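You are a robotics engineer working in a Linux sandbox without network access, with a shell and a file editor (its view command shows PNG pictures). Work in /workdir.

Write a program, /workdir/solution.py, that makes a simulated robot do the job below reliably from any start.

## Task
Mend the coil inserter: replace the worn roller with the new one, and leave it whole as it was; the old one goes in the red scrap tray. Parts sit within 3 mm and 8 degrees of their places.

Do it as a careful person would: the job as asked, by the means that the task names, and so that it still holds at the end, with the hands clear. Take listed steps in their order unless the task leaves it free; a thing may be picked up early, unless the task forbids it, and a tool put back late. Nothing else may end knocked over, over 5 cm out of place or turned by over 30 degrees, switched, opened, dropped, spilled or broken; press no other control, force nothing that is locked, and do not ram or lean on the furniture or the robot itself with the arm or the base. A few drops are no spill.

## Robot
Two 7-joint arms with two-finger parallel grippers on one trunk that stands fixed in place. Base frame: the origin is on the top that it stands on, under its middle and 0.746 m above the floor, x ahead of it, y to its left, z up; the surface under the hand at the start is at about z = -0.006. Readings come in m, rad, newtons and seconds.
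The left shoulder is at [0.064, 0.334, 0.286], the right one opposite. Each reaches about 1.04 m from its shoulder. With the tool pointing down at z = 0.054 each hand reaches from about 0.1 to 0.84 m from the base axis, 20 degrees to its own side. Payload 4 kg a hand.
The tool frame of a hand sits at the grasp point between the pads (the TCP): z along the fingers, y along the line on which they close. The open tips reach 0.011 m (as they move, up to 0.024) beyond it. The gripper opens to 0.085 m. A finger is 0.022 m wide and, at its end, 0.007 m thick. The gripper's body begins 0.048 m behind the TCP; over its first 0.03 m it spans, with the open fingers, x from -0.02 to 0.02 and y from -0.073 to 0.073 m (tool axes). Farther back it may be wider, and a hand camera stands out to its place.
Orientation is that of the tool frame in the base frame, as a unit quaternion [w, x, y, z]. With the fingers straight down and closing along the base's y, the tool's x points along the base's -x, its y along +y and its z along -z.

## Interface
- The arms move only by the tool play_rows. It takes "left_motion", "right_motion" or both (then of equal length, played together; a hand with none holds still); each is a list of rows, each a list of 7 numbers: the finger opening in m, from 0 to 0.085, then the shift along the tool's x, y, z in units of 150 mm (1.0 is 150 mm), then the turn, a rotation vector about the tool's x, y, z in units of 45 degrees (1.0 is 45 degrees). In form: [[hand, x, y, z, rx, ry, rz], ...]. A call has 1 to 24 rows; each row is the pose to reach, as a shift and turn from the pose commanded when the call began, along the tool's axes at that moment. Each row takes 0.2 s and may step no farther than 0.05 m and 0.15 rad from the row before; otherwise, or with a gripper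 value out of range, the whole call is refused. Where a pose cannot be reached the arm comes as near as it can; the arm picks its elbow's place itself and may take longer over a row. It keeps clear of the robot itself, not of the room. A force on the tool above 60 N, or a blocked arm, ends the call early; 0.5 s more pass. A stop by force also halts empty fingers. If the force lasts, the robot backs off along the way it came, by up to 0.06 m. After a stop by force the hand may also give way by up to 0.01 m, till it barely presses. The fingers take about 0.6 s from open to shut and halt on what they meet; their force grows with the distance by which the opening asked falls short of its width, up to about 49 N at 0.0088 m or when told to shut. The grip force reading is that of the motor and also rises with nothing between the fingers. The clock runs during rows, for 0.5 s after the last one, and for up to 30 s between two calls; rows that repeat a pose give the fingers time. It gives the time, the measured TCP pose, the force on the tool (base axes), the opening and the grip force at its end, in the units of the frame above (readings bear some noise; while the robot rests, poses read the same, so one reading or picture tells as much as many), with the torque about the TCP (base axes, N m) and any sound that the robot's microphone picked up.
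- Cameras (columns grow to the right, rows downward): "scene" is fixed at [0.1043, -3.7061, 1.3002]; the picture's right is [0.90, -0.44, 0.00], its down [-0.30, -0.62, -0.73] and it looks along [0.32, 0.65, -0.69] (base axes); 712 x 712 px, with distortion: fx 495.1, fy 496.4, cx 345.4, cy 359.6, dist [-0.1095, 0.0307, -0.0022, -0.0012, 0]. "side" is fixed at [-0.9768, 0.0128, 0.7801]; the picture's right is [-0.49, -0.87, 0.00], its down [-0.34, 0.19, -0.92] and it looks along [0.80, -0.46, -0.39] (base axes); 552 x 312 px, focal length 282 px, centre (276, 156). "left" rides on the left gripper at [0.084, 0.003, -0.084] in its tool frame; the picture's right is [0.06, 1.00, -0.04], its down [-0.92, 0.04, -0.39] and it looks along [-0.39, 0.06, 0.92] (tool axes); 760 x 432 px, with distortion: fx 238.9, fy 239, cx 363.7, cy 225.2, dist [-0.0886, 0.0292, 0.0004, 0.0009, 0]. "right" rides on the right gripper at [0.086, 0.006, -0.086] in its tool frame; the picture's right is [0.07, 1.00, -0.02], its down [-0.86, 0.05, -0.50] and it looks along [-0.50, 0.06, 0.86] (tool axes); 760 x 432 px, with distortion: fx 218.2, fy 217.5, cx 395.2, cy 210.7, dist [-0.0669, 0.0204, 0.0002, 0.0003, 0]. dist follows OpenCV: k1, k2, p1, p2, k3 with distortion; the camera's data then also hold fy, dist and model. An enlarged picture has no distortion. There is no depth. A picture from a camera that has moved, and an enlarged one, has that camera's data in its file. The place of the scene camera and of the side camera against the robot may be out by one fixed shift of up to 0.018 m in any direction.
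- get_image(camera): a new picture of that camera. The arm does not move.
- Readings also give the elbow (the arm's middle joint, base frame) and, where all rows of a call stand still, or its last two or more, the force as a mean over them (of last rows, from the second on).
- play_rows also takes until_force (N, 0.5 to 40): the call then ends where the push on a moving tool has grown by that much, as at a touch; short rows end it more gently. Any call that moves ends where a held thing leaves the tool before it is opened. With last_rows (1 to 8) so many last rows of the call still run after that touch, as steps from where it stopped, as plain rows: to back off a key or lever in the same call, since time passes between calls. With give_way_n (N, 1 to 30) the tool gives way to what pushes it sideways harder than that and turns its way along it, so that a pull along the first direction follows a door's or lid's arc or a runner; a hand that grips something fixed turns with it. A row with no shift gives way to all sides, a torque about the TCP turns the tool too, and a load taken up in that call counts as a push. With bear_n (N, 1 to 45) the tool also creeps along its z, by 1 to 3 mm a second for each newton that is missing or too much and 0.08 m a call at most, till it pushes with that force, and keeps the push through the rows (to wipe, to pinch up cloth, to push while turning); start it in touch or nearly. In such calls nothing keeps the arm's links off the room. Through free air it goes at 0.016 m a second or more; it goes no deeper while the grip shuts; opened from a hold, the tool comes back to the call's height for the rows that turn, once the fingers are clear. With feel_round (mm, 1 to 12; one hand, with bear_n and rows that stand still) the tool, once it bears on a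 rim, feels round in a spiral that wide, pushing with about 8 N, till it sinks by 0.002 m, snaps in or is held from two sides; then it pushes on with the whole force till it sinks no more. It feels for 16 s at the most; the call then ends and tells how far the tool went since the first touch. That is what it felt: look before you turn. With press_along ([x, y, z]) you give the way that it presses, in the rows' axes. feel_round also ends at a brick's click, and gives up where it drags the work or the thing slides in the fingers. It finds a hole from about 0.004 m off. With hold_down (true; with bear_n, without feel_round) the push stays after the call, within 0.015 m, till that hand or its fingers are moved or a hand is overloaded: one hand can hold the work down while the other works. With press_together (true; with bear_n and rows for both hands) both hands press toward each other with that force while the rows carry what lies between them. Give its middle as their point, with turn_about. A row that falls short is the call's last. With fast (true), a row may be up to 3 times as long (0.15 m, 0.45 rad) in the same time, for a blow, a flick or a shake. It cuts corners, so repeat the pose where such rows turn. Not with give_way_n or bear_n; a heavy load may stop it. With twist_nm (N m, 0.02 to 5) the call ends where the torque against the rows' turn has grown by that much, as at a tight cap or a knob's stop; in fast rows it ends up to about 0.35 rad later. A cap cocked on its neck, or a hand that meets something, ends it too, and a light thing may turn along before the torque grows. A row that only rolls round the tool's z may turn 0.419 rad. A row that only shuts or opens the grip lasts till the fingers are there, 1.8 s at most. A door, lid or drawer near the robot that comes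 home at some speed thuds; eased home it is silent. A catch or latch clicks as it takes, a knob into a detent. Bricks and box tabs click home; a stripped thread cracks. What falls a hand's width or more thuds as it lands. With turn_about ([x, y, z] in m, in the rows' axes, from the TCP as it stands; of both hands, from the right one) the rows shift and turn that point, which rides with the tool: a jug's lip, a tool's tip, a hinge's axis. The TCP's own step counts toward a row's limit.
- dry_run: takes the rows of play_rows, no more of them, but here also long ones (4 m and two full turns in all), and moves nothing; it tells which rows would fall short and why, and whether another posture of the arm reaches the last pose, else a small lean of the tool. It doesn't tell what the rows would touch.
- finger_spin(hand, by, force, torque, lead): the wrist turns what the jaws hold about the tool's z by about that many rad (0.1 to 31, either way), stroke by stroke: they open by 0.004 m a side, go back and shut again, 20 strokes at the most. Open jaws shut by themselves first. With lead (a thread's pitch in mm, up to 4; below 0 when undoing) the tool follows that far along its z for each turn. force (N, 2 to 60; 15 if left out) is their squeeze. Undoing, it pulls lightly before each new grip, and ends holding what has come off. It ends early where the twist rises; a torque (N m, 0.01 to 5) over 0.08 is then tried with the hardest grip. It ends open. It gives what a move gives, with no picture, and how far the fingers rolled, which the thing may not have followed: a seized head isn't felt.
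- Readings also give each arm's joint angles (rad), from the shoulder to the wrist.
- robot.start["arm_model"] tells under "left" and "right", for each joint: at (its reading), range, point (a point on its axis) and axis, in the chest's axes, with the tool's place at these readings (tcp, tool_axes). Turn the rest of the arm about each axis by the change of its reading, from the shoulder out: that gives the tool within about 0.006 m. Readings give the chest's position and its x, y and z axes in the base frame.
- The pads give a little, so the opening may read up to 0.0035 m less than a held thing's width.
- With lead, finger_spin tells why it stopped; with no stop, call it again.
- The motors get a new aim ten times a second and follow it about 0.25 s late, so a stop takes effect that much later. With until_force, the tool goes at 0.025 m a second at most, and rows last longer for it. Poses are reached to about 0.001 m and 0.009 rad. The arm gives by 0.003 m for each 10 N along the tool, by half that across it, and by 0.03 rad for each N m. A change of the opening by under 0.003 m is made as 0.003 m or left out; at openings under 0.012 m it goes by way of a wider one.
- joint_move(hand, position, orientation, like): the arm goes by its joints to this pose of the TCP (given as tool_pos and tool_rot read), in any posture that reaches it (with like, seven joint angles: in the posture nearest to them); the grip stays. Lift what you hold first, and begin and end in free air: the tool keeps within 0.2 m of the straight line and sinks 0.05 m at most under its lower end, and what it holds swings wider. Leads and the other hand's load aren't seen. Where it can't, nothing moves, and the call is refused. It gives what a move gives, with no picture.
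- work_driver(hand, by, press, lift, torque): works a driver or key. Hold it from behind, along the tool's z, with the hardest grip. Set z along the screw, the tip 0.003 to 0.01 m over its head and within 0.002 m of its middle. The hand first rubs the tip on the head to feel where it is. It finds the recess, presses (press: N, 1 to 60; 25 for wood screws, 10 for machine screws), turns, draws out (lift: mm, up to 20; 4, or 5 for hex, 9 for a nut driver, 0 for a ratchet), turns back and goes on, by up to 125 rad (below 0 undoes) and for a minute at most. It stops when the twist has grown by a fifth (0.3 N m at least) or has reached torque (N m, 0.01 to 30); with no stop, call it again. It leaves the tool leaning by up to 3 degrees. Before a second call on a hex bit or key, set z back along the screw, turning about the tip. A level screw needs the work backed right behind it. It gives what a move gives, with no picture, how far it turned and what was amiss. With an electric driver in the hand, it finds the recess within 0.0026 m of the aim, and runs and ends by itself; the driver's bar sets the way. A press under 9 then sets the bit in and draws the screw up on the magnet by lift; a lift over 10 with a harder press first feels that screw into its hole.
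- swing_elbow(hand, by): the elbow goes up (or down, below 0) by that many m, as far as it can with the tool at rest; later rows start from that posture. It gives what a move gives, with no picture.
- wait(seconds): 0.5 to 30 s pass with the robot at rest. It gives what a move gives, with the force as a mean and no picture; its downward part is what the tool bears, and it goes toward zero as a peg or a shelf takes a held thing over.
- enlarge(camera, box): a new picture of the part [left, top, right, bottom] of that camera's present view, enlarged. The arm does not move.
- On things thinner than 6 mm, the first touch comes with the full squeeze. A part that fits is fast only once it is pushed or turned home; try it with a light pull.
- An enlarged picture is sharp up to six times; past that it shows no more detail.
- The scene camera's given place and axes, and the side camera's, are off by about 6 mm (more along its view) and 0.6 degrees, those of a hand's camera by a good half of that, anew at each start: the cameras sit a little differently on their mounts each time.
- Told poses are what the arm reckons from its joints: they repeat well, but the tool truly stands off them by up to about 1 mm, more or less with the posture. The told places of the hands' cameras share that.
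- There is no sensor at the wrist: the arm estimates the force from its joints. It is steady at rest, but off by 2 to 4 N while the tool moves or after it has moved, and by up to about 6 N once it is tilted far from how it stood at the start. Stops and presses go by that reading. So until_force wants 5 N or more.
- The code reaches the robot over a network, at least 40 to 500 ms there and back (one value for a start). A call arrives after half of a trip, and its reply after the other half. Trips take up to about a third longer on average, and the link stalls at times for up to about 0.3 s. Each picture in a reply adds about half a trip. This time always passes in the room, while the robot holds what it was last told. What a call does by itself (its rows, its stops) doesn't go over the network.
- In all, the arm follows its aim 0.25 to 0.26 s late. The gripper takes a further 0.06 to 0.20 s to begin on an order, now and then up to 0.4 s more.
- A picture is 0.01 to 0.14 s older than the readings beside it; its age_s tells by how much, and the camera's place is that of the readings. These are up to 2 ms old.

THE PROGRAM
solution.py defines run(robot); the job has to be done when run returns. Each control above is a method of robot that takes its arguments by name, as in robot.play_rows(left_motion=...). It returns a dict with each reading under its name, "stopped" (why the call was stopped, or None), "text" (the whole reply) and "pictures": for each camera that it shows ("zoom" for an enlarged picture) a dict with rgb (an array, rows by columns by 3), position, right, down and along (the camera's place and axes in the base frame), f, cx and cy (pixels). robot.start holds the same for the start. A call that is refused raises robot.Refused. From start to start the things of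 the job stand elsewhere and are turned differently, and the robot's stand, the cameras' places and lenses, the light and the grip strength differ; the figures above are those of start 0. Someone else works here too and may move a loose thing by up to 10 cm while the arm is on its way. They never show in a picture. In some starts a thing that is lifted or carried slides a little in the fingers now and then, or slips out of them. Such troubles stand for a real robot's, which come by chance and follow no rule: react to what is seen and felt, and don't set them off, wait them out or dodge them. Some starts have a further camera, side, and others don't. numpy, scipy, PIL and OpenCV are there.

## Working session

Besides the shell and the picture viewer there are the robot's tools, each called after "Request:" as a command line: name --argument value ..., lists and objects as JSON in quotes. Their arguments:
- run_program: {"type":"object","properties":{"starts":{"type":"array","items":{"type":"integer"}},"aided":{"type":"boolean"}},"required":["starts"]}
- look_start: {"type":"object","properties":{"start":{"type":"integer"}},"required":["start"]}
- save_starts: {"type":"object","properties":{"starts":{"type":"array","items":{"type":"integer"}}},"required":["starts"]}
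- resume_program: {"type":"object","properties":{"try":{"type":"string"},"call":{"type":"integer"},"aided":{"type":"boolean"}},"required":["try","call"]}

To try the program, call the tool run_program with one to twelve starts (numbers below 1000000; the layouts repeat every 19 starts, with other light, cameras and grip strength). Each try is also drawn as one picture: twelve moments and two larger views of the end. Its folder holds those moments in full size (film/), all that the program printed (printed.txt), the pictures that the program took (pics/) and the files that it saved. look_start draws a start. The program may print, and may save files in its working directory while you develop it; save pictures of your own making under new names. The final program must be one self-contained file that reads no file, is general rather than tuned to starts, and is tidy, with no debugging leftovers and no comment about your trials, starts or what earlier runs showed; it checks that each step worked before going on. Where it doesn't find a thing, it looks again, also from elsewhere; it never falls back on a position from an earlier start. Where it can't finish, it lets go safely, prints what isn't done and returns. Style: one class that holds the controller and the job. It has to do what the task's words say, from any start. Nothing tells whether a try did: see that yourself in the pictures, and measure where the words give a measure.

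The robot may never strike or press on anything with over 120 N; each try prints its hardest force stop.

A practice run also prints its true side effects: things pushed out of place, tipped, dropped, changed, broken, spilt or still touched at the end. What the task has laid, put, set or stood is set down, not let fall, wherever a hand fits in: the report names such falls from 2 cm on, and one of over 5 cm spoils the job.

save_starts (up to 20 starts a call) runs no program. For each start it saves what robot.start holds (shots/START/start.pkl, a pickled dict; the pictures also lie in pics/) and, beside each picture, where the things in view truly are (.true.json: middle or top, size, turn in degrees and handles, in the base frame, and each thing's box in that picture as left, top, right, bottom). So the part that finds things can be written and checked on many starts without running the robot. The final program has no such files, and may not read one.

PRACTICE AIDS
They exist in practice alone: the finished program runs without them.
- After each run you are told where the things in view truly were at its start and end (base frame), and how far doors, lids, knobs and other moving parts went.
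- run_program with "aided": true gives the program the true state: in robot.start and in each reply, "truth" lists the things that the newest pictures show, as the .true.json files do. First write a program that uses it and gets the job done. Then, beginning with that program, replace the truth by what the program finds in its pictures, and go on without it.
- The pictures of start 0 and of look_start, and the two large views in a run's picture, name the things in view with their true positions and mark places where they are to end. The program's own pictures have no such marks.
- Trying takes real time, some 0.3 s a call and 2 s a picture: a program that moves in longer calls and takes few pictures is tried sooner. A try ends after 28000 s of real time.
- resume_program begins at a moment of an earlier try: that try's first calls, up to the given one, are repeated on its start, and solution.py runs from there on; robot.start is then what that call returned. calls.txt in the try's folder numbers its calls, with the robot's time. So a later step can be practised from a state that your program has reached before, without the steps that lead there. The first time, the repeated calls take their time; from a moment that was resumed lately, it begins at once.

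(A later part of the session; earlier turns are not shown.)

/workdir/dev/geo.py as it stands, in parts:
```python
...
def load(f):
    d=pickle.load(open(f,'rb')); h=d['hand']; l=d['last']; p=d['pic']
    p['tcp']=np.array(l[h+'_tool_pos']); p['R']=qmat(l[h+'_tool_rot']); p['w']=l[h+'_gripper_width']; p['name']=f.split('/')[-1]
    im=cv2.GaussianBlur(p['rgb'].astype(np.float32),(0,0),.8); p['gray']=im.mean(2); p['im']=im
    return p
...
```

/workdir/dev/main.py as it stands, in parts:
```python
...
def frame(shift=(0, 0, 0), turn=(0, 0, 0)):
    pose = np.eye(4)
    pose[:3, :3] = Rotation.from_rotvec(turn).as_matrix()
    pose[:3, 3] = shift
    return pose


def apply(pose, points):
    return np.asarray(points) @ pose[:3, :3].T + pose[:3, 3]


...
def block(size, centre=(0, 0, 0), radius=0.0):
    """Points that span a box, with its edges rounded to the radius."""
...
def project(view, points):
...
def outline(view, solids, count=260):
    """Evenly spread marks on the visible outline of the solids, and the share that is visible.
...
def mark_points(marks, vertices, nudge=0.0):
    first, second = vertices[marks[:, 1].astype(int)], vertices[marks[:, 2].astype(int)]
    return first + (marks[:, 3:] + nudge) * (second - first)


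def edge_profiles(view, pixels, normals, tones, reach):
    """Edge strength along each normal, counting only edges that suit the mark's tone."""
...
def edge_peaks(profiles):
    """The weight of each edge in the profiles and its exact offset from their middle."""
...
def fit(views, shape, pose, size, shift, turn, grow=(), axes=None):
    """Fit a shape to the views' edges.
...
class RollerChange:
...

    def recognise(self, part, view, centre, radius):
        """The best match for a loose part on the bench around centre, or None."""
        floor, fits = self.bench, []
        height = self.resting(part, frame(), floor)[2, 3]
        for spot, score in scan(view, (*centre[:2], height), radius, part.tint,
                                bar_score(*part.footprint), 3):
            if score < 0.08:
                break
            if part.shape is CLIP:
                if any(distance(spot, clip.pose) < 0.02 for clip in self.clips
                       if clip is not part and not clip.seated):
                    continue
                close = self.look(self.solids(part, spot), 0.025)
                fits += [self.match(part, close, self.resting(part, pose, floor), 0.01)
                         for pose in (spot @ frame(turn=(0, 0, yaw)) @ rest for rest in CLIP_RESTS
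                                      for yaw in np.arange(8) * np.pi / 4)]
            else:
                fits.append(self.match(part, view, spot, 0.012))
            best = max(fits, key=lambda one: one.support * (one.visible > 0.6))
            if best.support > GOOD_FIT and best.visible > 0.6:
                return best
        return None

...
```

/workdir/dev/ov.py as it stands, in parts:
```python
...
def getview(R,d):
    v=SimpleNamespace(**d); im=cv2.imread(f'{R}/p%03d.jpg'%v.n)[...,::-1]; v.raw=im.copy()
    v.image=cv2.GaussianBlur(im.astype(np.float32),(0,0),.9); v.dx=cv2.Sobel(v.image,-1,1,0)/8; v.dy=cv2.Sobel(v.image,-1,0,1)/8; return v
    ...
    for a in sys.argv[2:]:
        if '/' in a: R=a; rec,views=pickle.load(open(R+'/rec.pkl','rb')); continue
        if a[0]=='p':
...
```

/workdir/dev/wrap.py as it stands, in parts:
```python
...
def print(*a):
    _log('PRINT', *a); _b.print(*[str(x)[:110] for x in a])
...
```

```bash
cd /workdir && cat > dev/lg.sh <<'E'
#!/bin/bash
# lg.sh RUN PATTERN BEFORE AFTER [MAX]
grep -v "sup 0.[0-3]" runs/$1/log.txt | grep -B$3 -A$4 -m${5:-9} -E "$2" | sed -E 's/(refit_clip|pull_clip|scrap_worn_roller|fit_new_roller|get_ready)\///; s/j3,7/j/; s/ +/ /g; s/bearing clip/clip/' | cut -c1-${W:-170}
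E
chmod +x dev/lg.sh; W=260 dev/lg.sh 009_start3 PRINT 7 6; echo =======; dev/lg.sh 009_start11 "fingers missed" 7 9
```

```text
 fit 31 pic 27 match clip sup 0.91 vis 1.00 [0.1428 0.0861 0.0174] moved [-0.3 -0.3 0.2] 0.2deg ERR [-1.2 0.1 0.7]
89 164s take/travel r [0.1436, 0.0864, 0.0706] [-44 0 0] F [ 0 0 -1] w 0.05 g0 j -0.3 0.8 
90 168s take/lower r [0.1434, 0.0859, 0.0358] [-44 0 0] F [-1 1 0] w 0.05 g0 j -0.2 0.7 
91 169s take/fingers r [0.1435, 0.0861, 0.0361] [-44 0 0] F [-1 1 0] w 0.0343 g43 j -0.2 0.7 
92 171s take/rise r [0.1437, 0.0864, 0.0603] [-44 0 0] F [ 0 1 -2] w 0.0343 g43 j -0.2 0.8 
93 172s take/rise r [0.1436, 0.0858, 0.0906] [-44 0 0] F [ 1 2 -1] w 0.0343 g43 j -0.3 0.8 
94 175s insert/carry/travel r [0.2842, 0.0004, 0.1753] [-80 0 0] F [-1 0 -1] w 0.0 g30 j -0.1 0.7 {'stopped': 'stopped in row 9 (right hand): the held thing left the tool; the commanded pose is now the measured one', 'heard': 'thud'}
PRINT Trying again: the clip is not in the fingers any more
95 176s rise r [0.2846, 0.0004, 0.1761] [-80 0 0] F [-1 0 0] w 0.0 g30 j -0.1 0.7 
96 177s take/locate/look_over/travel r [0.2837, 0.0009, 0.1644] [-90 0 0] F [-1 1 0] w 0.0847 g0 j -0.1 0.5 
 TRUTH clip [0.241, 0.029, 0.011] -68.0 0
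 fit 72 pic 30 match clip sup 0.41 vis 1.00 [ 0.3364 -0.0573 0.0182] moved [ 3.8 -5.2 -0.4] 0.5deg ERR [ 95.4 -86.3 1.5]
 fit 74 pic 30 match clip sup 0.52 vis 1.00 [ 0.3335 -0.0518 0.0182] moved [ 0.8 0.3 -0.3] 2.0deg ERR [ 92.5 -80.8 1.5]
 fit 76 pic 30 match clip sup 0.41 vis 1.00 [ 0.3364 -0.0573 0.0182] moved [ 3.8 -5.2 -0.4] 0.5deg ERR [ 95.4 -86.3 1.5]
--
139 254s release/rise r [0.3211, -0.0183, 0.1827] [-89 0 -5] F [ 0 1 -1] w 0.0598 g0 j -0.1 0.6 
 TRUTH clip [0.321, -0.022, 0.08] -89.0 0
 fit 436 pic 46 match clip sup 0.81 vis 1.00 [ 0.3205 -0.0211 0.0856] moved [-0.3 -0.1 -0.1] 0.6deg ERR [-0.5 0.9 -0.1]
141 260s take/switch_to/stand_by/travel r [0.1463, -0.5307, 0.3688] [-158 0 0] F [1 2 0] w 0.0598 g0 j 0.8 0.9 
142 263s take/switch_to/stand_by/travel swing_elbow r [0.1466, -0.5303, 0.3684] [-158 0 0] F [-1 0 -1] w 0.0598 g0 j 0.4 1.4 
143 264s take/switch_to/stand_by/travel r [0.1415, -0.5458, 0.3685] [-160 0 0] F [-1 1 0] w 0.0598 g0 j 0.5 1.4 
144 270s take/travel l [0.2032, -0.0804, 0.3723] [14 0 0] F [ 0 -1 1] w 0.0504 g0 j -0.9 1.4 
PRINT Trying again: the arm fell short of its goal
145 271s rise l [0.2032, -0.0799, 0.3739] [14 0 0] F [ 1 -1 0] w 0.0504 g0 j -0.9 1.4 
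146 274s take/travel l [0.2122, -0.1341, 0.1159] [2 0 0] F [ 1 -1 0] w 0.0504 g0 j -0.7 1.4 
147 276s take/travel swing_elbow l [0.2121, -0.1343, 0.116] [2 0 0] F [ 1 -1 1] w 0.0504 g0 j -0.4 1.6 
 fit 437 pic 47 match clip sup 0.90 vis 1.00 [ 0.2102 -0.1342 0.0174] moved [-1.1 0.5 1.5] 0.3deg ERR [0.2 0.8 0.7]
149 278s take/travel l [0.2113, -0.1341, 0.0723] [1 0 0] F [ 0 -1 1] w 0.0504 g0 j -0.3 1.6 
150 281s take/lower l [0.2111, -0.1341, 0.0376] [1 0 0] F [ 2 -1 2] w 0.0504 g0 j -0.3 1.6 
--
170 309s release/rise l [0.3245, -0.1846, 0.1867] [92 0 -1] F [0 1 0] w 0.0598 g0 j 0.0 0.4 
 TRUTH clip [0.324, -0.184, 0.08] 91.0 0
 fit 441 pic 51 match clip sup 0.93 vis 1.00 [ 0.3231 -0.1832 0.0862] moved [-0.1 0.6 -1.1] 0.1deg ERR [-0.9 0.8 0.5]
172 315s stand_by/travel l [0.2677, 0.3719, 0.368] [142 0 0] F [ 0 -1 1] w 0.0598 g0 j 0.6 0.5 
173 317s stand_by/travel swing_elbow l [0.2679, 0.3719, 0.3679] [142 0 0] F [2 0 0] w 0.0598 g0 j 0.5 0.6 
174 319s stand_by/travel l [0.1373, 0.547, 0.367] [160 0 0] F [ 1 -1 1] w 0.0598 g0 j 0.9 0.8 
175 322s stand_by/travel swing_elbow l [0.1374, 0.5469, 0.3669] [160 0 0] F [0 0 1] w 0.0598 g0 j 0.6 1.3 
PRINT The new roller is in, both clips are home and the worn roller is in the tray.
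cpu 31.551152112
=======
 fit 30 pic 26 match new roller sup 0.89 vis 1.00 [ 0.3113 -0.0289 0.0567] moved [-0.5 -0.9 -0.9] 0.7deg ERR [ 0.3 -0.9 -0.3]
88 131s take/travel r [0.1944, 0.0028, 0.1123] [-77 0 0] F [-1 1 1] w 0.0496 g0 j -0.3 0.4 
 fit 31 pic 27 match clip sup 0.91 vis 1.00 [0.195 0.0053 0.0136] moved [-0.1 1.9 0.4] 0.3deg ERR [ 1.1 0.3 -0. ]
90 132s take/travel r [0.1944, 0.0048, 0.0671] [-77 0 0] F [-1 0 0] w 0.0496 g0 j -0.3 0.3 
91 135s take/lower r [0.1948, 0.0047, 0.0324] [-76 0 0] F [-1 0 0] w 0.0496 g0 j -0.2 0.3 
92 136s take/fingers r [0.1948, 0.0047, 0.0324] [-76 0 0] F [-1 0 0] w 0.0 g25 j -0.2 0.3 
93 138s take/fingers r [0.1948, 0.0047, 0.0323] [-76 0 0] F [-1 0 0] w 0.0504 g0 j -0.2 0.3 
PRINT Trying again: the fingers missed the clip
94 141s rise r [0.1944, 0.0044, 0.1611] [-76 0 0] F [0 0 1] w 0.0504 g0 j -0.4 0.4 
95 142s take/travel r [0.1946, 0.0047, 0.1125] [-76 0 0] F [-1 0 0] w 0.0504 g0 j -0.3 0.4 
 TRUTH clip [0.151, -0.083, 0.008] -74.0 0
PRINT Trying again: the clip is not where it was
97 144s rise r [0.1946, 0.0052, 0.1612] [-77 0 0] F [-1 0 -1] w 0.0504 g0 j -0.4 0.5 
98 144s take/locate/look_over/travel r [0.1942, 0.0049, 0.1609] [-90 0 0] F [0 0 0] w 0.0853 g0 j -0.3 0.3 
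 fit 35 pic 30 match clip sup 0.88 vis 1.00 [ 0.1509 -0.0842 0.0136] moved [-3.2 -6.5 -1. ] 1.3deg ERR [-0.1 -1.2 -0. ]
 fit 39 pic 30 match clip sup 0.88 vis 1.00 [ 0.1509 -0.0842 0.0136] moved [-3.2 -6.5 -1. ] 1.3deg ERR [-0.1 -1.2 -0. ]
 fit 58 pic 30 match clip sup 0.53 vis 1.00 [ 0.1504 -0.0849 0.0128] moved [-3.7 -7.2 0.7] 8.4deg ERR [-4.1 -0.5 0.5]
```

```bash
cd /workdir && W=200 dev/lg.sh 009_start0 "fingers missed|not in the fingers" 8 4; for s in 0 3 4 7 9 10 11 12; do echo $s $(grep -m1 -o "take/rise.* g[0-9]*" runs/009_start$s/log.txt | grep -o "g[0-9]*$") $(grep INHAND runs/009_start$s/log.txt | sed -E 's/.*INHAND (.).*\[(.*)\].*/\1\2|/' | awk '{printf "%s", $0}' | sed -E 's/ +/ /g' | cut -c1-420); done
```

```text
 TRUTH new roller [0.291, -0.144, 0.055] 123.0 11
 fit 34 pic 64 match new roller sup 0.90 vis 1.00 [ 0.2901 -0.1441 0.0556] moved [-0.9 0.5 -1.2] 0.6deg ERR [-0.9 -0.1 0.6]
149 209s take/travel l [0.1606, -0.0985, 0.111] [168 0 0] F [0 0 1] w 0.0496 g0 j -0.1 -1.2 
 fit 35 pic 65 match clip sup 0.91 vis 1.00 [ 0.1606 -0.1007 0.0134] moved [-0.8 -1.9 1.3] 0.2deg ERR [-0.5 -0.7 0.8]
151 210s take/travel l [0.1603, -0.1012, 0.0674] [168 0 0] F [0 0 2] w 0.0496 g0 j -0.1 -1.2 
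152 213s take/lower l [0.16, -0.101, 0.0325] [168 0 0] F [ 0 -1 3] w 0.0496 g0 j -0.1 -1.2 
153 214s take/fingers l [0.16, -0.1011, 0.0327] [168 0 0] F [ 0 -1 3] w 0.0 g39 j -0.1 -1.2 
154 216s take/fingers l [0.16, -0.1011, 0.0326] [168 0 0] F [ 0 -1 2] w 0.0496 g0 j -0.1 -1.2 
PRINT Trying again: the fingers missed the clip
155 219s rise l [0.1599, -0.1007, 0.1611] [168 0 0] F [0 0 1] w 0.0496 g0 j -0.1 -1.2 
156 220s take/travel l [0.1602, -0.1012, 0.1126] [168 0 0] F [0 0 3] w 0.0496 g0 j -0.1 -1.2 
 TRUTH clip [0.088, -0.121, 0.007] -9.0 0
PRINT Trying again: the clip is not where it was
--
187 260s take/travel l [0.2105, -0.1588, 0.1101] [78 0 0] F [-2 0 1] w 0.0492 g0 j -0.4 0.2 
 fit 82 pic 74 match clip sup 0.90 vis 1.00 [ 0.2113 -0.158 0.013 ] moved [-0.5 0. 1. ] 0.5deg ERR [-0.7 -1. 0.4]
189 262s take/travel l [0.2102, -0.1581, 0.0668] [78 0 0] F [0 0 2] w 0.0492 g0 j -0.4 0.2 
190 265s take/lower l [0.2102, -0.1588, 0.0316] [78 0 0] F [0 0 2] w 0.0492 g0 j -0.4 0.2 
191 266s take/fingers l [0.211, -0.1582, 0.0318] [78 0 0] F [-1 0 1] w 0.0336 g49 j -0.4 0.2 
192 268s take/rise l [0.2104, -0.1585, 0.056] [78 0 0] F [0 1 1] w 0.0336 g49 j -0.4 0.2 
193 269s take/rise l [0.2104, -0.1586, 0.0869] [78 0 1] F [0 0 1] w 0.0336 g49 j -0.4 0.2 
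194 271s insert/carry/travel l [0.273, -0.1855, 0.1691] [101 0 0] F [ 0 -1 0] w 0.0 g38 j -0.3 0.0 {'stopped': 'stopped in row 7 (left hand): the held thing left the tool; the commanded pose is now th
PRINT Trying again: the clip is not in the fingers any more
195 272s rise l [0.273, -0.1856, 0.1702] [100 0 0] F [-1 -1 1] w 0.0 g38 j -0.3 0.0 
196 273s take/locate/look_over/travel l [0.2737, -0.185, 0.1609] [90 0 0] F [ 0 -1 1] w 0.0852 g0 j -0.4 0.2 
 TRUTH clip [0.241, -0.196, 0.001] -68.0 90
 fit 149 pic 77 match clip sup 0.40 vis 1.00 [ 0.4667 -0.0766 0.0115] moved [-1.5 -0.5 -0.1] 13.8deg ERR [215.4 -1.4 -66.7]
--
226 333s take/rise l [0.2424, -0.2014, 0.045] [112 0 0] F [-1 0 2] w 0.0336 g49 j -0.3 -0.3 
227 333s take/rise l [0.2428, -0.2012, 0.0743] [112 0 0] F [-1 -1 0] w 0.0336 g49 j -0.3 -0.3 
PRINT Trying again: the place is out of reach
228 336s rise l [0.2425, -0.2016, 0.161] [112 0 0] F [1 0 0] w 0.0336 g49 j -0.3 -0.2 
PRINT Trying again: the place is out of reach
229 337s rise l [0.2425, -0.2019, 0.1615] [112 0 0] F [0 0 0] w 0.0336 g49 j -0.3 -0.2 
PRINT Trying again: the place is out of reach
230 338s rise l [0.2425, -0.2019, 0.1627] [112 0 0] F [1 1 0] w 0.0 g40 j -0.3 -0.2 {'stopped': 'stopped in row 1 (left hand): the held thing left the tool; the commanded pose is now the measured one'
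PRINT Trying again: the clip is not in the fingers any more
231 339s rise l [0.2426, -0.2019, 0.1637] [112 0 0] F [0 0 0] w 0.0 g39 j -0.3 -0.2 
232 340s take/locate/look_over/travel l [0.242, -0.2028, 0.161] [120 0 0] F [0 0 2] w 0.0852 g0 j -0.3 -0.3 
 TRUTH clip [0.271, -0.326, 0.001] -104.0 90
 fit 700 pic 97 match clip sup 0.47 vis 1.00 [ 0.3497 -0.2007 0.0029] moved [-3.5 -9.4 0.1] 12.7deg ERR [ 78.7 125.3 7.5]
0 g48 b-0. -0.5 25.7|b-0. -0.5 25.7|b 0.3 -0.2 29.5|b 0.3 -0.2 29.5|b-0.3 -0.4 28.7|b-0.9 -0.7 27. |b-0.9 -0.7 27. |b 0.3 0. 26.5|b 0.3 0. 26.5|b-0.1 -0.1 26.4|b-0.1 -1.1 26.4|b 0.1 0. 26.6|b 0.1 0. 26.6|b-0.1 0. 26.6|b-0.1 0. 26.6|b-0.2 -0.4 26.9|b-0.2 -0.4 26.9|b-0. 0.2 26.3|b-0. 0.2 26.3|b-0.2 -0.3 26.6|b-0.2 -0.3 26.6|b-0.6 -0.3 26.6|b-0.6 -0.3 26.6|b-0.2 -0.4 26.2|b-0.2 -0.4 26.2|b-0.3 -0.2 26.3|b-0.3 -1.2 26.3|b 0.2
3 g43 b-1.3 0.4 25.3|b-1.3 0.4 26.3|b-1.2 0.7 24.4|b-0.7 0.4 26.2|b-0.7 0.4 26.2|b-1.5 0.5 26.2|w-0.2 0.4 15.8|w-0.2 0.4 15.8|n-1.3 0.6 16.1|n-1.3 0.6 16.1|n-0.1 1.8 16.4|b-1.2 0.4 24.1|b-1.2 0.4 25.1|b-0.7 1. 25.5|b 1. 0.1 25.9|b 2. 0.1 25.9|b 0.9 0.2 26.9|
4 g45 b-0.5 0.1 26. |b-0.5 0.1 26. |b-1.1 -0.2 26.7|b-0.9 -0.1 26.4|b-0.9 -0.1 26.4|b-0.1 0.3 26.5|w-0.3 -0.1 16.7|w-0.3 -0.1 16.7|n 0.2 -0.3 16.4|n 0.2 -0.2 15.4|n-0.3 0.2 16. |b-0. -0. 25.8|b-0. -0. 25.8|b 0.3 -0.2 25.5|b 0.3 0.2 25.5|b 0.3 0.2 25.5|b-0.2 -0.5 25.8|
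7 g36 b-0.2 -0. 26.8|b-0.2 -0. 26.8|b-0.3 0.1 26.7|b 0.2 -0.1 27.3|b 0.2 -0.1 27.3|b-0.8 -0.3 26.6|w-0.4 -0.6 17.5|w-0.4 -0.6 17.5|n 0.6 -0.4 16.3|n 0.6 -0.4 16.3|n 0.2 -0.3 16.8|b-1.6 0.2 26.3|b-1.6 0.2 26.3|b-1. 0.3 26.6|b-0.2 -0.3 26.4|b-0.2 -0.3 26.4|b-0.4 -0.1 26.4|
9 g49 b 0.9 0.5 24.6|b 0.9 0.5 24.6|b 0.1 0.2 23.7|b 0.2 0.3 25.6|b 0.2 0.3 26.6|b 0. 0.2 25.7|w 0.7 -0.4 17.3|w 0.7 -0.4 16.3|n-0. -0.3 16.9|n-0. -0.3 16.9|n-0.9 -0.1 16.6|b-0.7 0.2 24.5|b-0.7 0.2 24.5|b-0.8 -0.1 24.5|b 0.1 -0.2 24.4|b 0.1 -0.2 24.4|b 0.3 -0.3 25.1|
10 g38 b-0.7 -0.4 24.7|b-0.7 -0.4 24.7|b-0.6 -0.3 24.3|b-0.5 -0.1 26.5|b-0.5 -0.1 26.5|b-0.7 -0.6 25.9|b-0.7 -0.6 25.9|b-0.8 -0.3 28.1|b-0.8 -0.3 28.1|b-0.4 0.1 28.7|b-0.4 0.1 28.7|b-0.6 -0.1 28.8|b-0.6 -0.1 28.8|b-0.3 0.6 28.2|b-1.2 -0. 29.4|b-1.2 -0. 29.4|b-0.8 -0.7 29.6|b-0.8 -0.7 29.6|b-0.9 -0.5 28.8|b-0.5 0. 29.2|b-0.5 0. 29.2|b-0.4 -0.2 28.4|b-0.4 -0.2 28.4|b-0.1 0.2 29.1|b-0.4 -0.2 29.3|b-1.2 -0.8 29.3|b-1. 0.3 29.7|
11 g36 b-0.1 -0.5 25.3|b-0.1 -0.5 25.3|b 0.1 -0.7 25.5|b 0.7 -0.6 24.8|b 0.7 -0.6 24.8|b 0.3 -0.4 24.8|w 0.5 0.2 16.1|w-0.5 0.3 16.1|n 1.8 -0.2 16.4|n 1.8 -0.2 16.4|n 1.6 -0.4 17.2|b 0.7 -0.6 24.8|b 0.7 -0.6 24.8|b 0.4 -0.2 25.5|b 0.1 -0.4 24. |b 0.1 -0.4 24. |b 0.4 -0.6 24.3|
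12 g43 b-0.4 -0.1 24.4|b-0.4 -0.1 24.4|b 0.1 0. 24.6|b-0.8 -0.4 25.6|b-0.8 -0.4 25.6|b-0.8 -0.1 25.9|w-0.6 -0.4 16.5|w-0.6 -0.4 16.5|n-0.7 0. 14.6|n-0.7 0. 14.6|n-0.4 0.6 14.8|b-0.4 -0.2 24.3|b-0.4 -0.2 24.3|b-1.1 -0.2 24.8|b 3.5 -0.1 25.4|b 3.5 0.9 25.4|b 3.6 -0.2 24.7|
```

```bash
cd /workdir && W=150 dev/lg.sh 009_start10 "come to rest" 7 9 1; W=150 dev/lg.sh 009_start0 "row 11" 3 1 1; grep "find_machine machine\|sight_machine" runs/009_start10/log.txt | cut -c1-170; python3 dev/ov.py 3 runs/009_start10 p7 p15 p16 runs/009_start0 p7 p12 p13
```

```text
 fit 19 pic 21 sight_load clip sup 0.99 vis 1.00 [ 0.3624 -0.2224 0.2224] moved [-0.1 0.2 -2. ] 0.4deg ERR [ 0.5 -0.7 -0.3]
 INHAND clip [-0.6 -0.1 28.8] -60.0 0
54 94s set_aside/carry/travel r [0.2443, -0.1778, 0.0972] [-5 0 3] F [0 0 2] w 0.034 g38 j 0.3 2.7 
 INHAND clip [-0.3 0.6 28.2] -5.0 3
 fit 20 pic 23 sight_load clip sup 0.88 vis 1.00 [ 0.2441 -0.1777 0.0738] moved [-0. 0. -0.] 9.4deg ERR [ 0.2 -0.6 -0.9]
56 96s set_aside/put_down/travel r [0.2557, -0.159, 0.0775] [-5 0 -6] F [0 0 1] w 0.034 g38 j 0.4 2.5 
57 102s set_aside/put_down/lower r [0.2415, -0.1756, 0.0631] [-5 -1 -6] F [-1 1 2] w 0.034 g38 j -1.5 0.6 {'right hand out of reach, approached as far
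PRINT Trying again: the clip doesn't come to rest where it should
58 106s rise r [0.2418, -0.1753, 0.1931] [-5 -1 -6] F [2 0 0] w 0.034 g38 j -2.0 1.0 
 INHAND clip [-1.2 -0. 29.4] -5.0 6
 fit 21 pic 24 sight_load clip sup 0.96 vis 1.00 [ 0.246 -0.1759 0.1693] moved [ 0.6 -0.1 -0.6] 9.5deg ERR [ 0.9 -0.1 -0.4]
 INHAND clip [-1.2 -0. 29.4] -5.0 6
61 108s set_aside/carry/travel r [0.2453, -0.1756, 0.1305] [-5 0 4] F [0 0 2] w 0.034 g38 j -1.8 1.1 
PRINT Trying again: the arm fell short of its goal
62 109s rise r [0.2451, -0.1753, 0.1606] [-5 0 4] F [0 0 1] w 0.034 g37 j -1.8 1.1 
 INHAND clip [-0.8 -0.7 29.6] -5.0 3
 fit 22 pic 26 sight_load clip sup 0.99 vis 1.00 [ 0.2452 -0.1757 0.1368] moved [-0.2 -0.2 0.3] 0.0deg ERR [1.2 0.3 0. ]
 fit 1163 pic 112 match clip sup 0.67 vis 1.00 [-0.0525 0.3025 0.0122] moved [-0.3 -4.2 -0. ] 21.5deg ERR [-303.6 384.2 -61.8]
255 386s take/switch_to/stand_by/travel l [0.2751, 0.2564, 0.3655] [70 0 0] F [0 0 3] w 0.0852 g0 j 0.8 1.1 
256 388s take/switch_to/stand_by/travel swing_elbow l [0.275, 0.2569, 0.3655] [70 0 0] F [0 1 2] w 0.0852 g0 j 0.5 1.4 
PRINT Trying again: row 11 steps farther than a row can; nothing moved
257 389s rise r [0.1361, -0.5465, 0.3661] [-160 0 0] F [1 1 1] w 0.05 g0 j -2.2 1.1 
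    fit 12 pic 6 find_machine machine sup 0.87 vis 1.00 [ 0.297  -0.0806  0.0579] moved [-0.1 -1.2  2.1] 0.1deg size 0.953 0.953 ERR [0.  0.4 0.9]
    fit 14 pic 8 sight_machine machine sup 0.82 vis 0.48 [ 0.2965 -0.0809  0.0569] moved [-0.5 -0.3 -1. ] 0.0deg  ERR [-0.5  0.1 -0.1]
    fit 17 pic 12 sight_machine machine sup 0.97 vis 0.92 [ 0.2964 -0.0803  0.0582] moved [-0.1  0.6  1.2] 0.1deg  ERR [-0.6  0.7  1.2]
```

View /workdir/pics/v1.png

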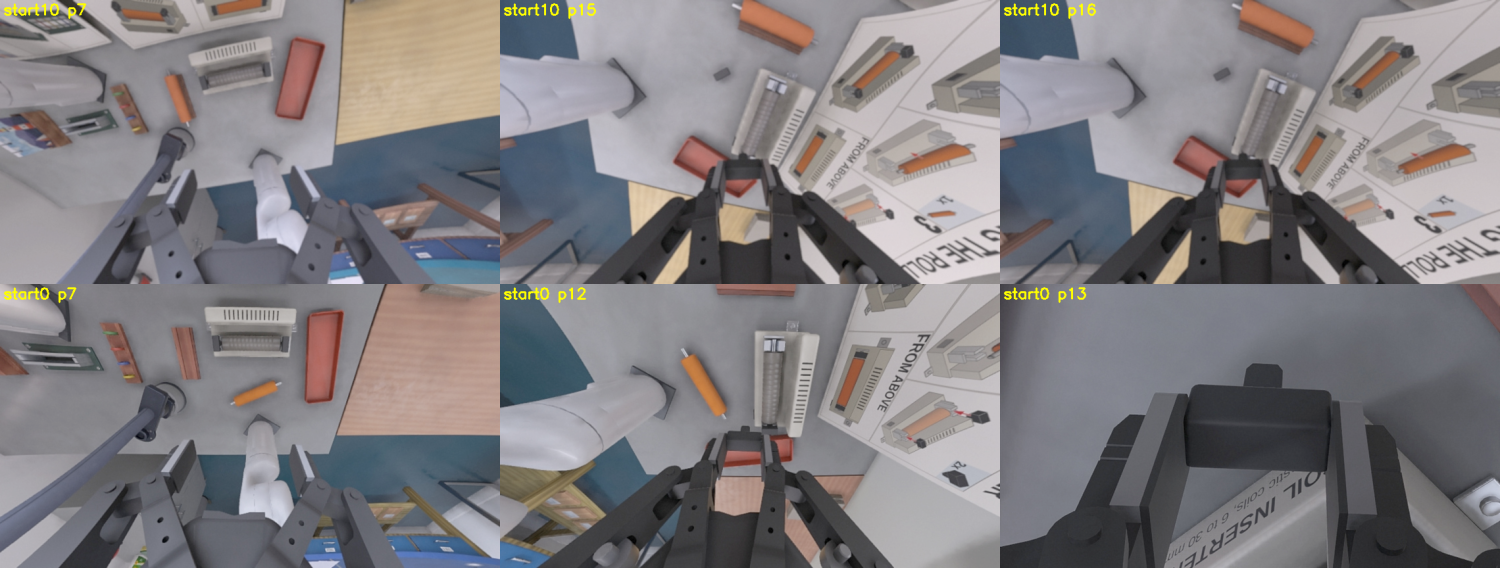

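```bash
cd /workdir && cat > dev/t2.py <<'E'
from ov import *
ims=[]
for R in ['runs/009_start0','runs/009_start3','runs/009_start11']:
    rec,views=pickle.load(open(R+'/rec.pkl','rb'))
    best={}
    for r in rec:
        if r['name']=='bearing clip' and 'recognise' in r['where'] and r['res']['support']>.6:
            n=r['views'][0]['n']
            if n not in best or r['res']['support']>best[n]['res']['support']: best[n]=r
    for n,r in best.items():
        v=getview(R,r['views'][0]); im=(255*(v.raw/255.)**.55).astype(np.uint8)
        c=project(v,r['res']['pose'][None,:3,3])[0]; s=int(v.focal[0]*.03/norm(r['res']['pose'][:3,3]-v.eye))
        crop=cv2.resize(cv2.getRectSubPix(im,(2*s,2*s),tuple(c)),(370,370),interpolation=cv2.INTER_CUBIC)
        cv2.putText(crop,'%s p%d %.2f'%(R[9:],n,r['res']['support']),(5,20),0,.6,(255,255,0),2); ims.append(crop)
ims+=[ims[0]*0]*(-len(ims)%4)
cv2.imwrite('pics/v1.png',np.vstack([np.hstack(ims[k:k+4]) for k in range(0,len(ims),4)])[...,::-1])
E
python3 dev/t2.py
```

```text
(no output)
```

View /workdir/pics/v1.png

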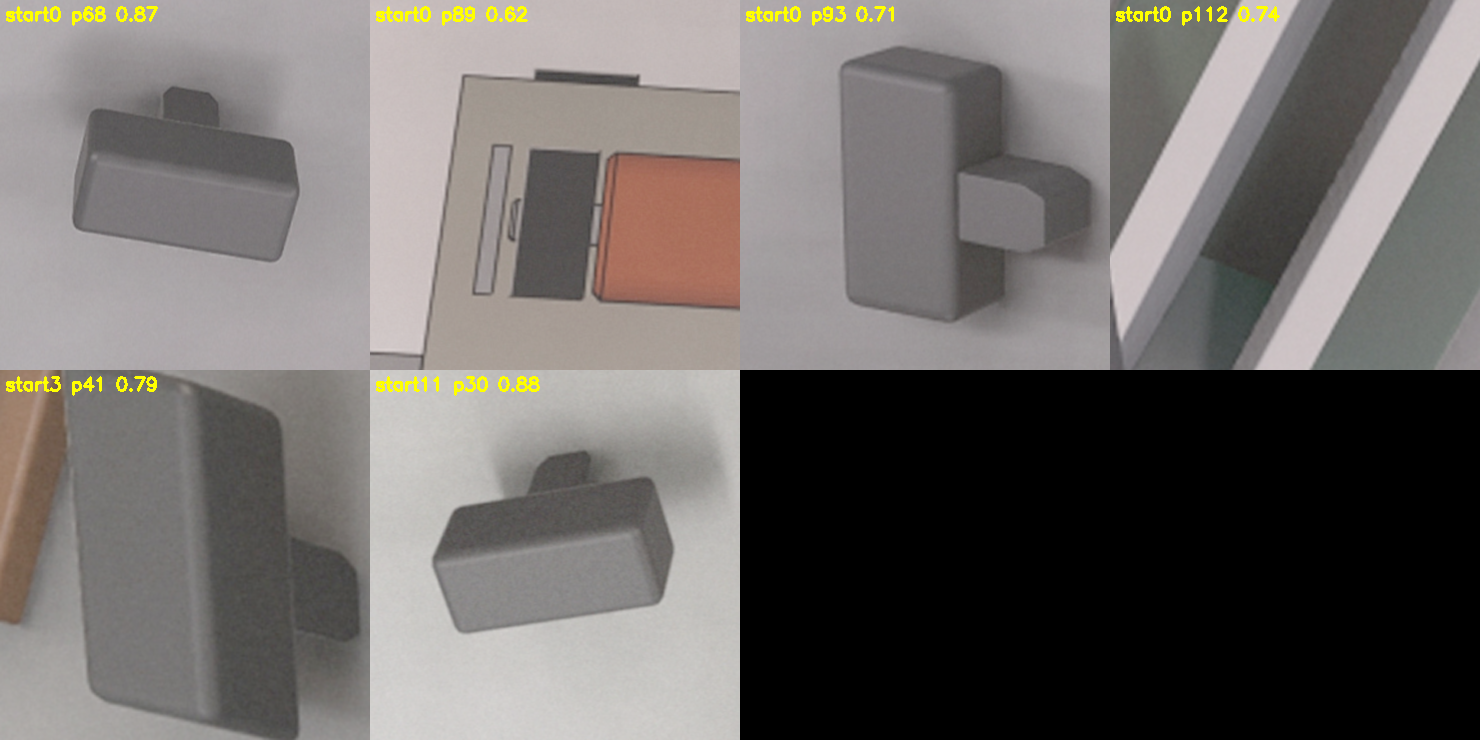

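```bash
cd /workdir && cat > dev/t3.py <<'E'
from ov import *
from scipy.optimize import least_squares
def shape(p):
    cx,cz,r,tx,ty,L,dy,dz=p*1e-3
    return [block((cx,.036,cz),radius=r),np.r_[block((tx,ty,L-dz+.003),(0,0,-cz/2-(L-dz-.003)/2)),block((tx,ty-2*dy,0),(0,0,-cz/2-L))]]
p=np.array([16,16,2,14.,10,12,1.5,3])
items=[]
for R,ns in [('runs/009_start0',(68,93)),('runs/009_start11',(30,)),('runs/009_start4',()),('runs/009_start7',()),('runs/009_start9',()),('runs/009_start12',())]:
    rec,views=pickle.load(open(R+'/rec.pkl','rb'))
    rs=[max((r for r in rec if r['views'][0]['n']==n),key=lambda r:r['res']['support']) for n in ns]+[r for r in rec if r['name']=='bearing clip' and 'take/sight/' in r['where'] and r['res']['support']>.8]
    for r in rs: items.append([getview(R,r['views'][0]),r['res']['pose'],r['size']])
print(len(items))
for it in range(8):
    obs=[]
    for I in items:
        v,pose,size=I; sh=[(s,'dark') for s in shape(p)]
        if it<2: f=fit([v],sh,pose,size,(.003,.003,.005),(0,0,.1),axes=np.eye(3)); I[1]=pose=f.pose
        S=[apply(pose,s*size) for s,_ in sh]; m,_=outline(v,S,400); V=np.concatenate(S)
        px=project(v,mark_points(m,V)); sd=project(v,mark_points(m,V,.01))-px; nn=sd[:,::-1]*(1,-1)/norm(sd,axis=1)[:,None]
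        w,o=edge_peaks(edge_profiles(v,px,nn,np.array(['dark']*len(m)),6)); k=(w*np.exp(-(o/6)**2)).argmax(1); i=np.arange(len(m))
        obs.append((m,px+nn*o[i,k][:,None],nn,w[i,k]))
    def res(x):
        out=[]
        for j,(I,(m,t,nn,w)) in enumerate(zip(items,obs)):
            d=x[8+4*j:12+4*j]; P=I[1].copy(); P[:3,:3]=frame(turn=(0,0,d[3]*.01))[:3,:3]@P[:3,:3]; P[:3,3]+=d[:3]*1e-3
            out.append(((project(I[0],mark_points(m,apply(P,np.concatenate(shape(x[:8]))*I[2])))-t)*nn).sum(1)*w*(3 if j==1 else 1)); I[3:]=[P]
        return np.concatenate(out)
    s=least_squares(res,np.r_[p,np.zeros(4*len(items))],loss='soft_l1',f_scale=.3,diff_step=None); res(s.x); p=s.x[:8]
    for I in items: I[1]=I.pop()
    print(p.round(2),np.median(abs(s.fun)).round(3))
E
python3 dev/t3.py
```

```text
18
[15.94 15.83  1.85 13.84  9.72 12.16  1.52  2.86] 0.099
[15.93 15.83  1.84 13.85  9.71 12.14  1.52  2.87] 0.093
[15.93 15.83  1.84 13.85  9.71 12.15  1.52  2.87] 0.092
[15.93 15.83  1.84 13.85  9.71 12.14  1.51  2.87] 0.093
[15.93 15.83  1.84 13.85  9.71 12.15  1.52  2.87] 0.093
[15.93 15.83  1.84 13.85  9.71 12.15  1.51  2.87] 0.093
[15.93 15.83  1.84 13.85  9.71 12.14  1.51  2.87] 0.093
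[15.93 15.83  1.84 13.85  9.71 12.15  1.51  2.87] 0.093
```

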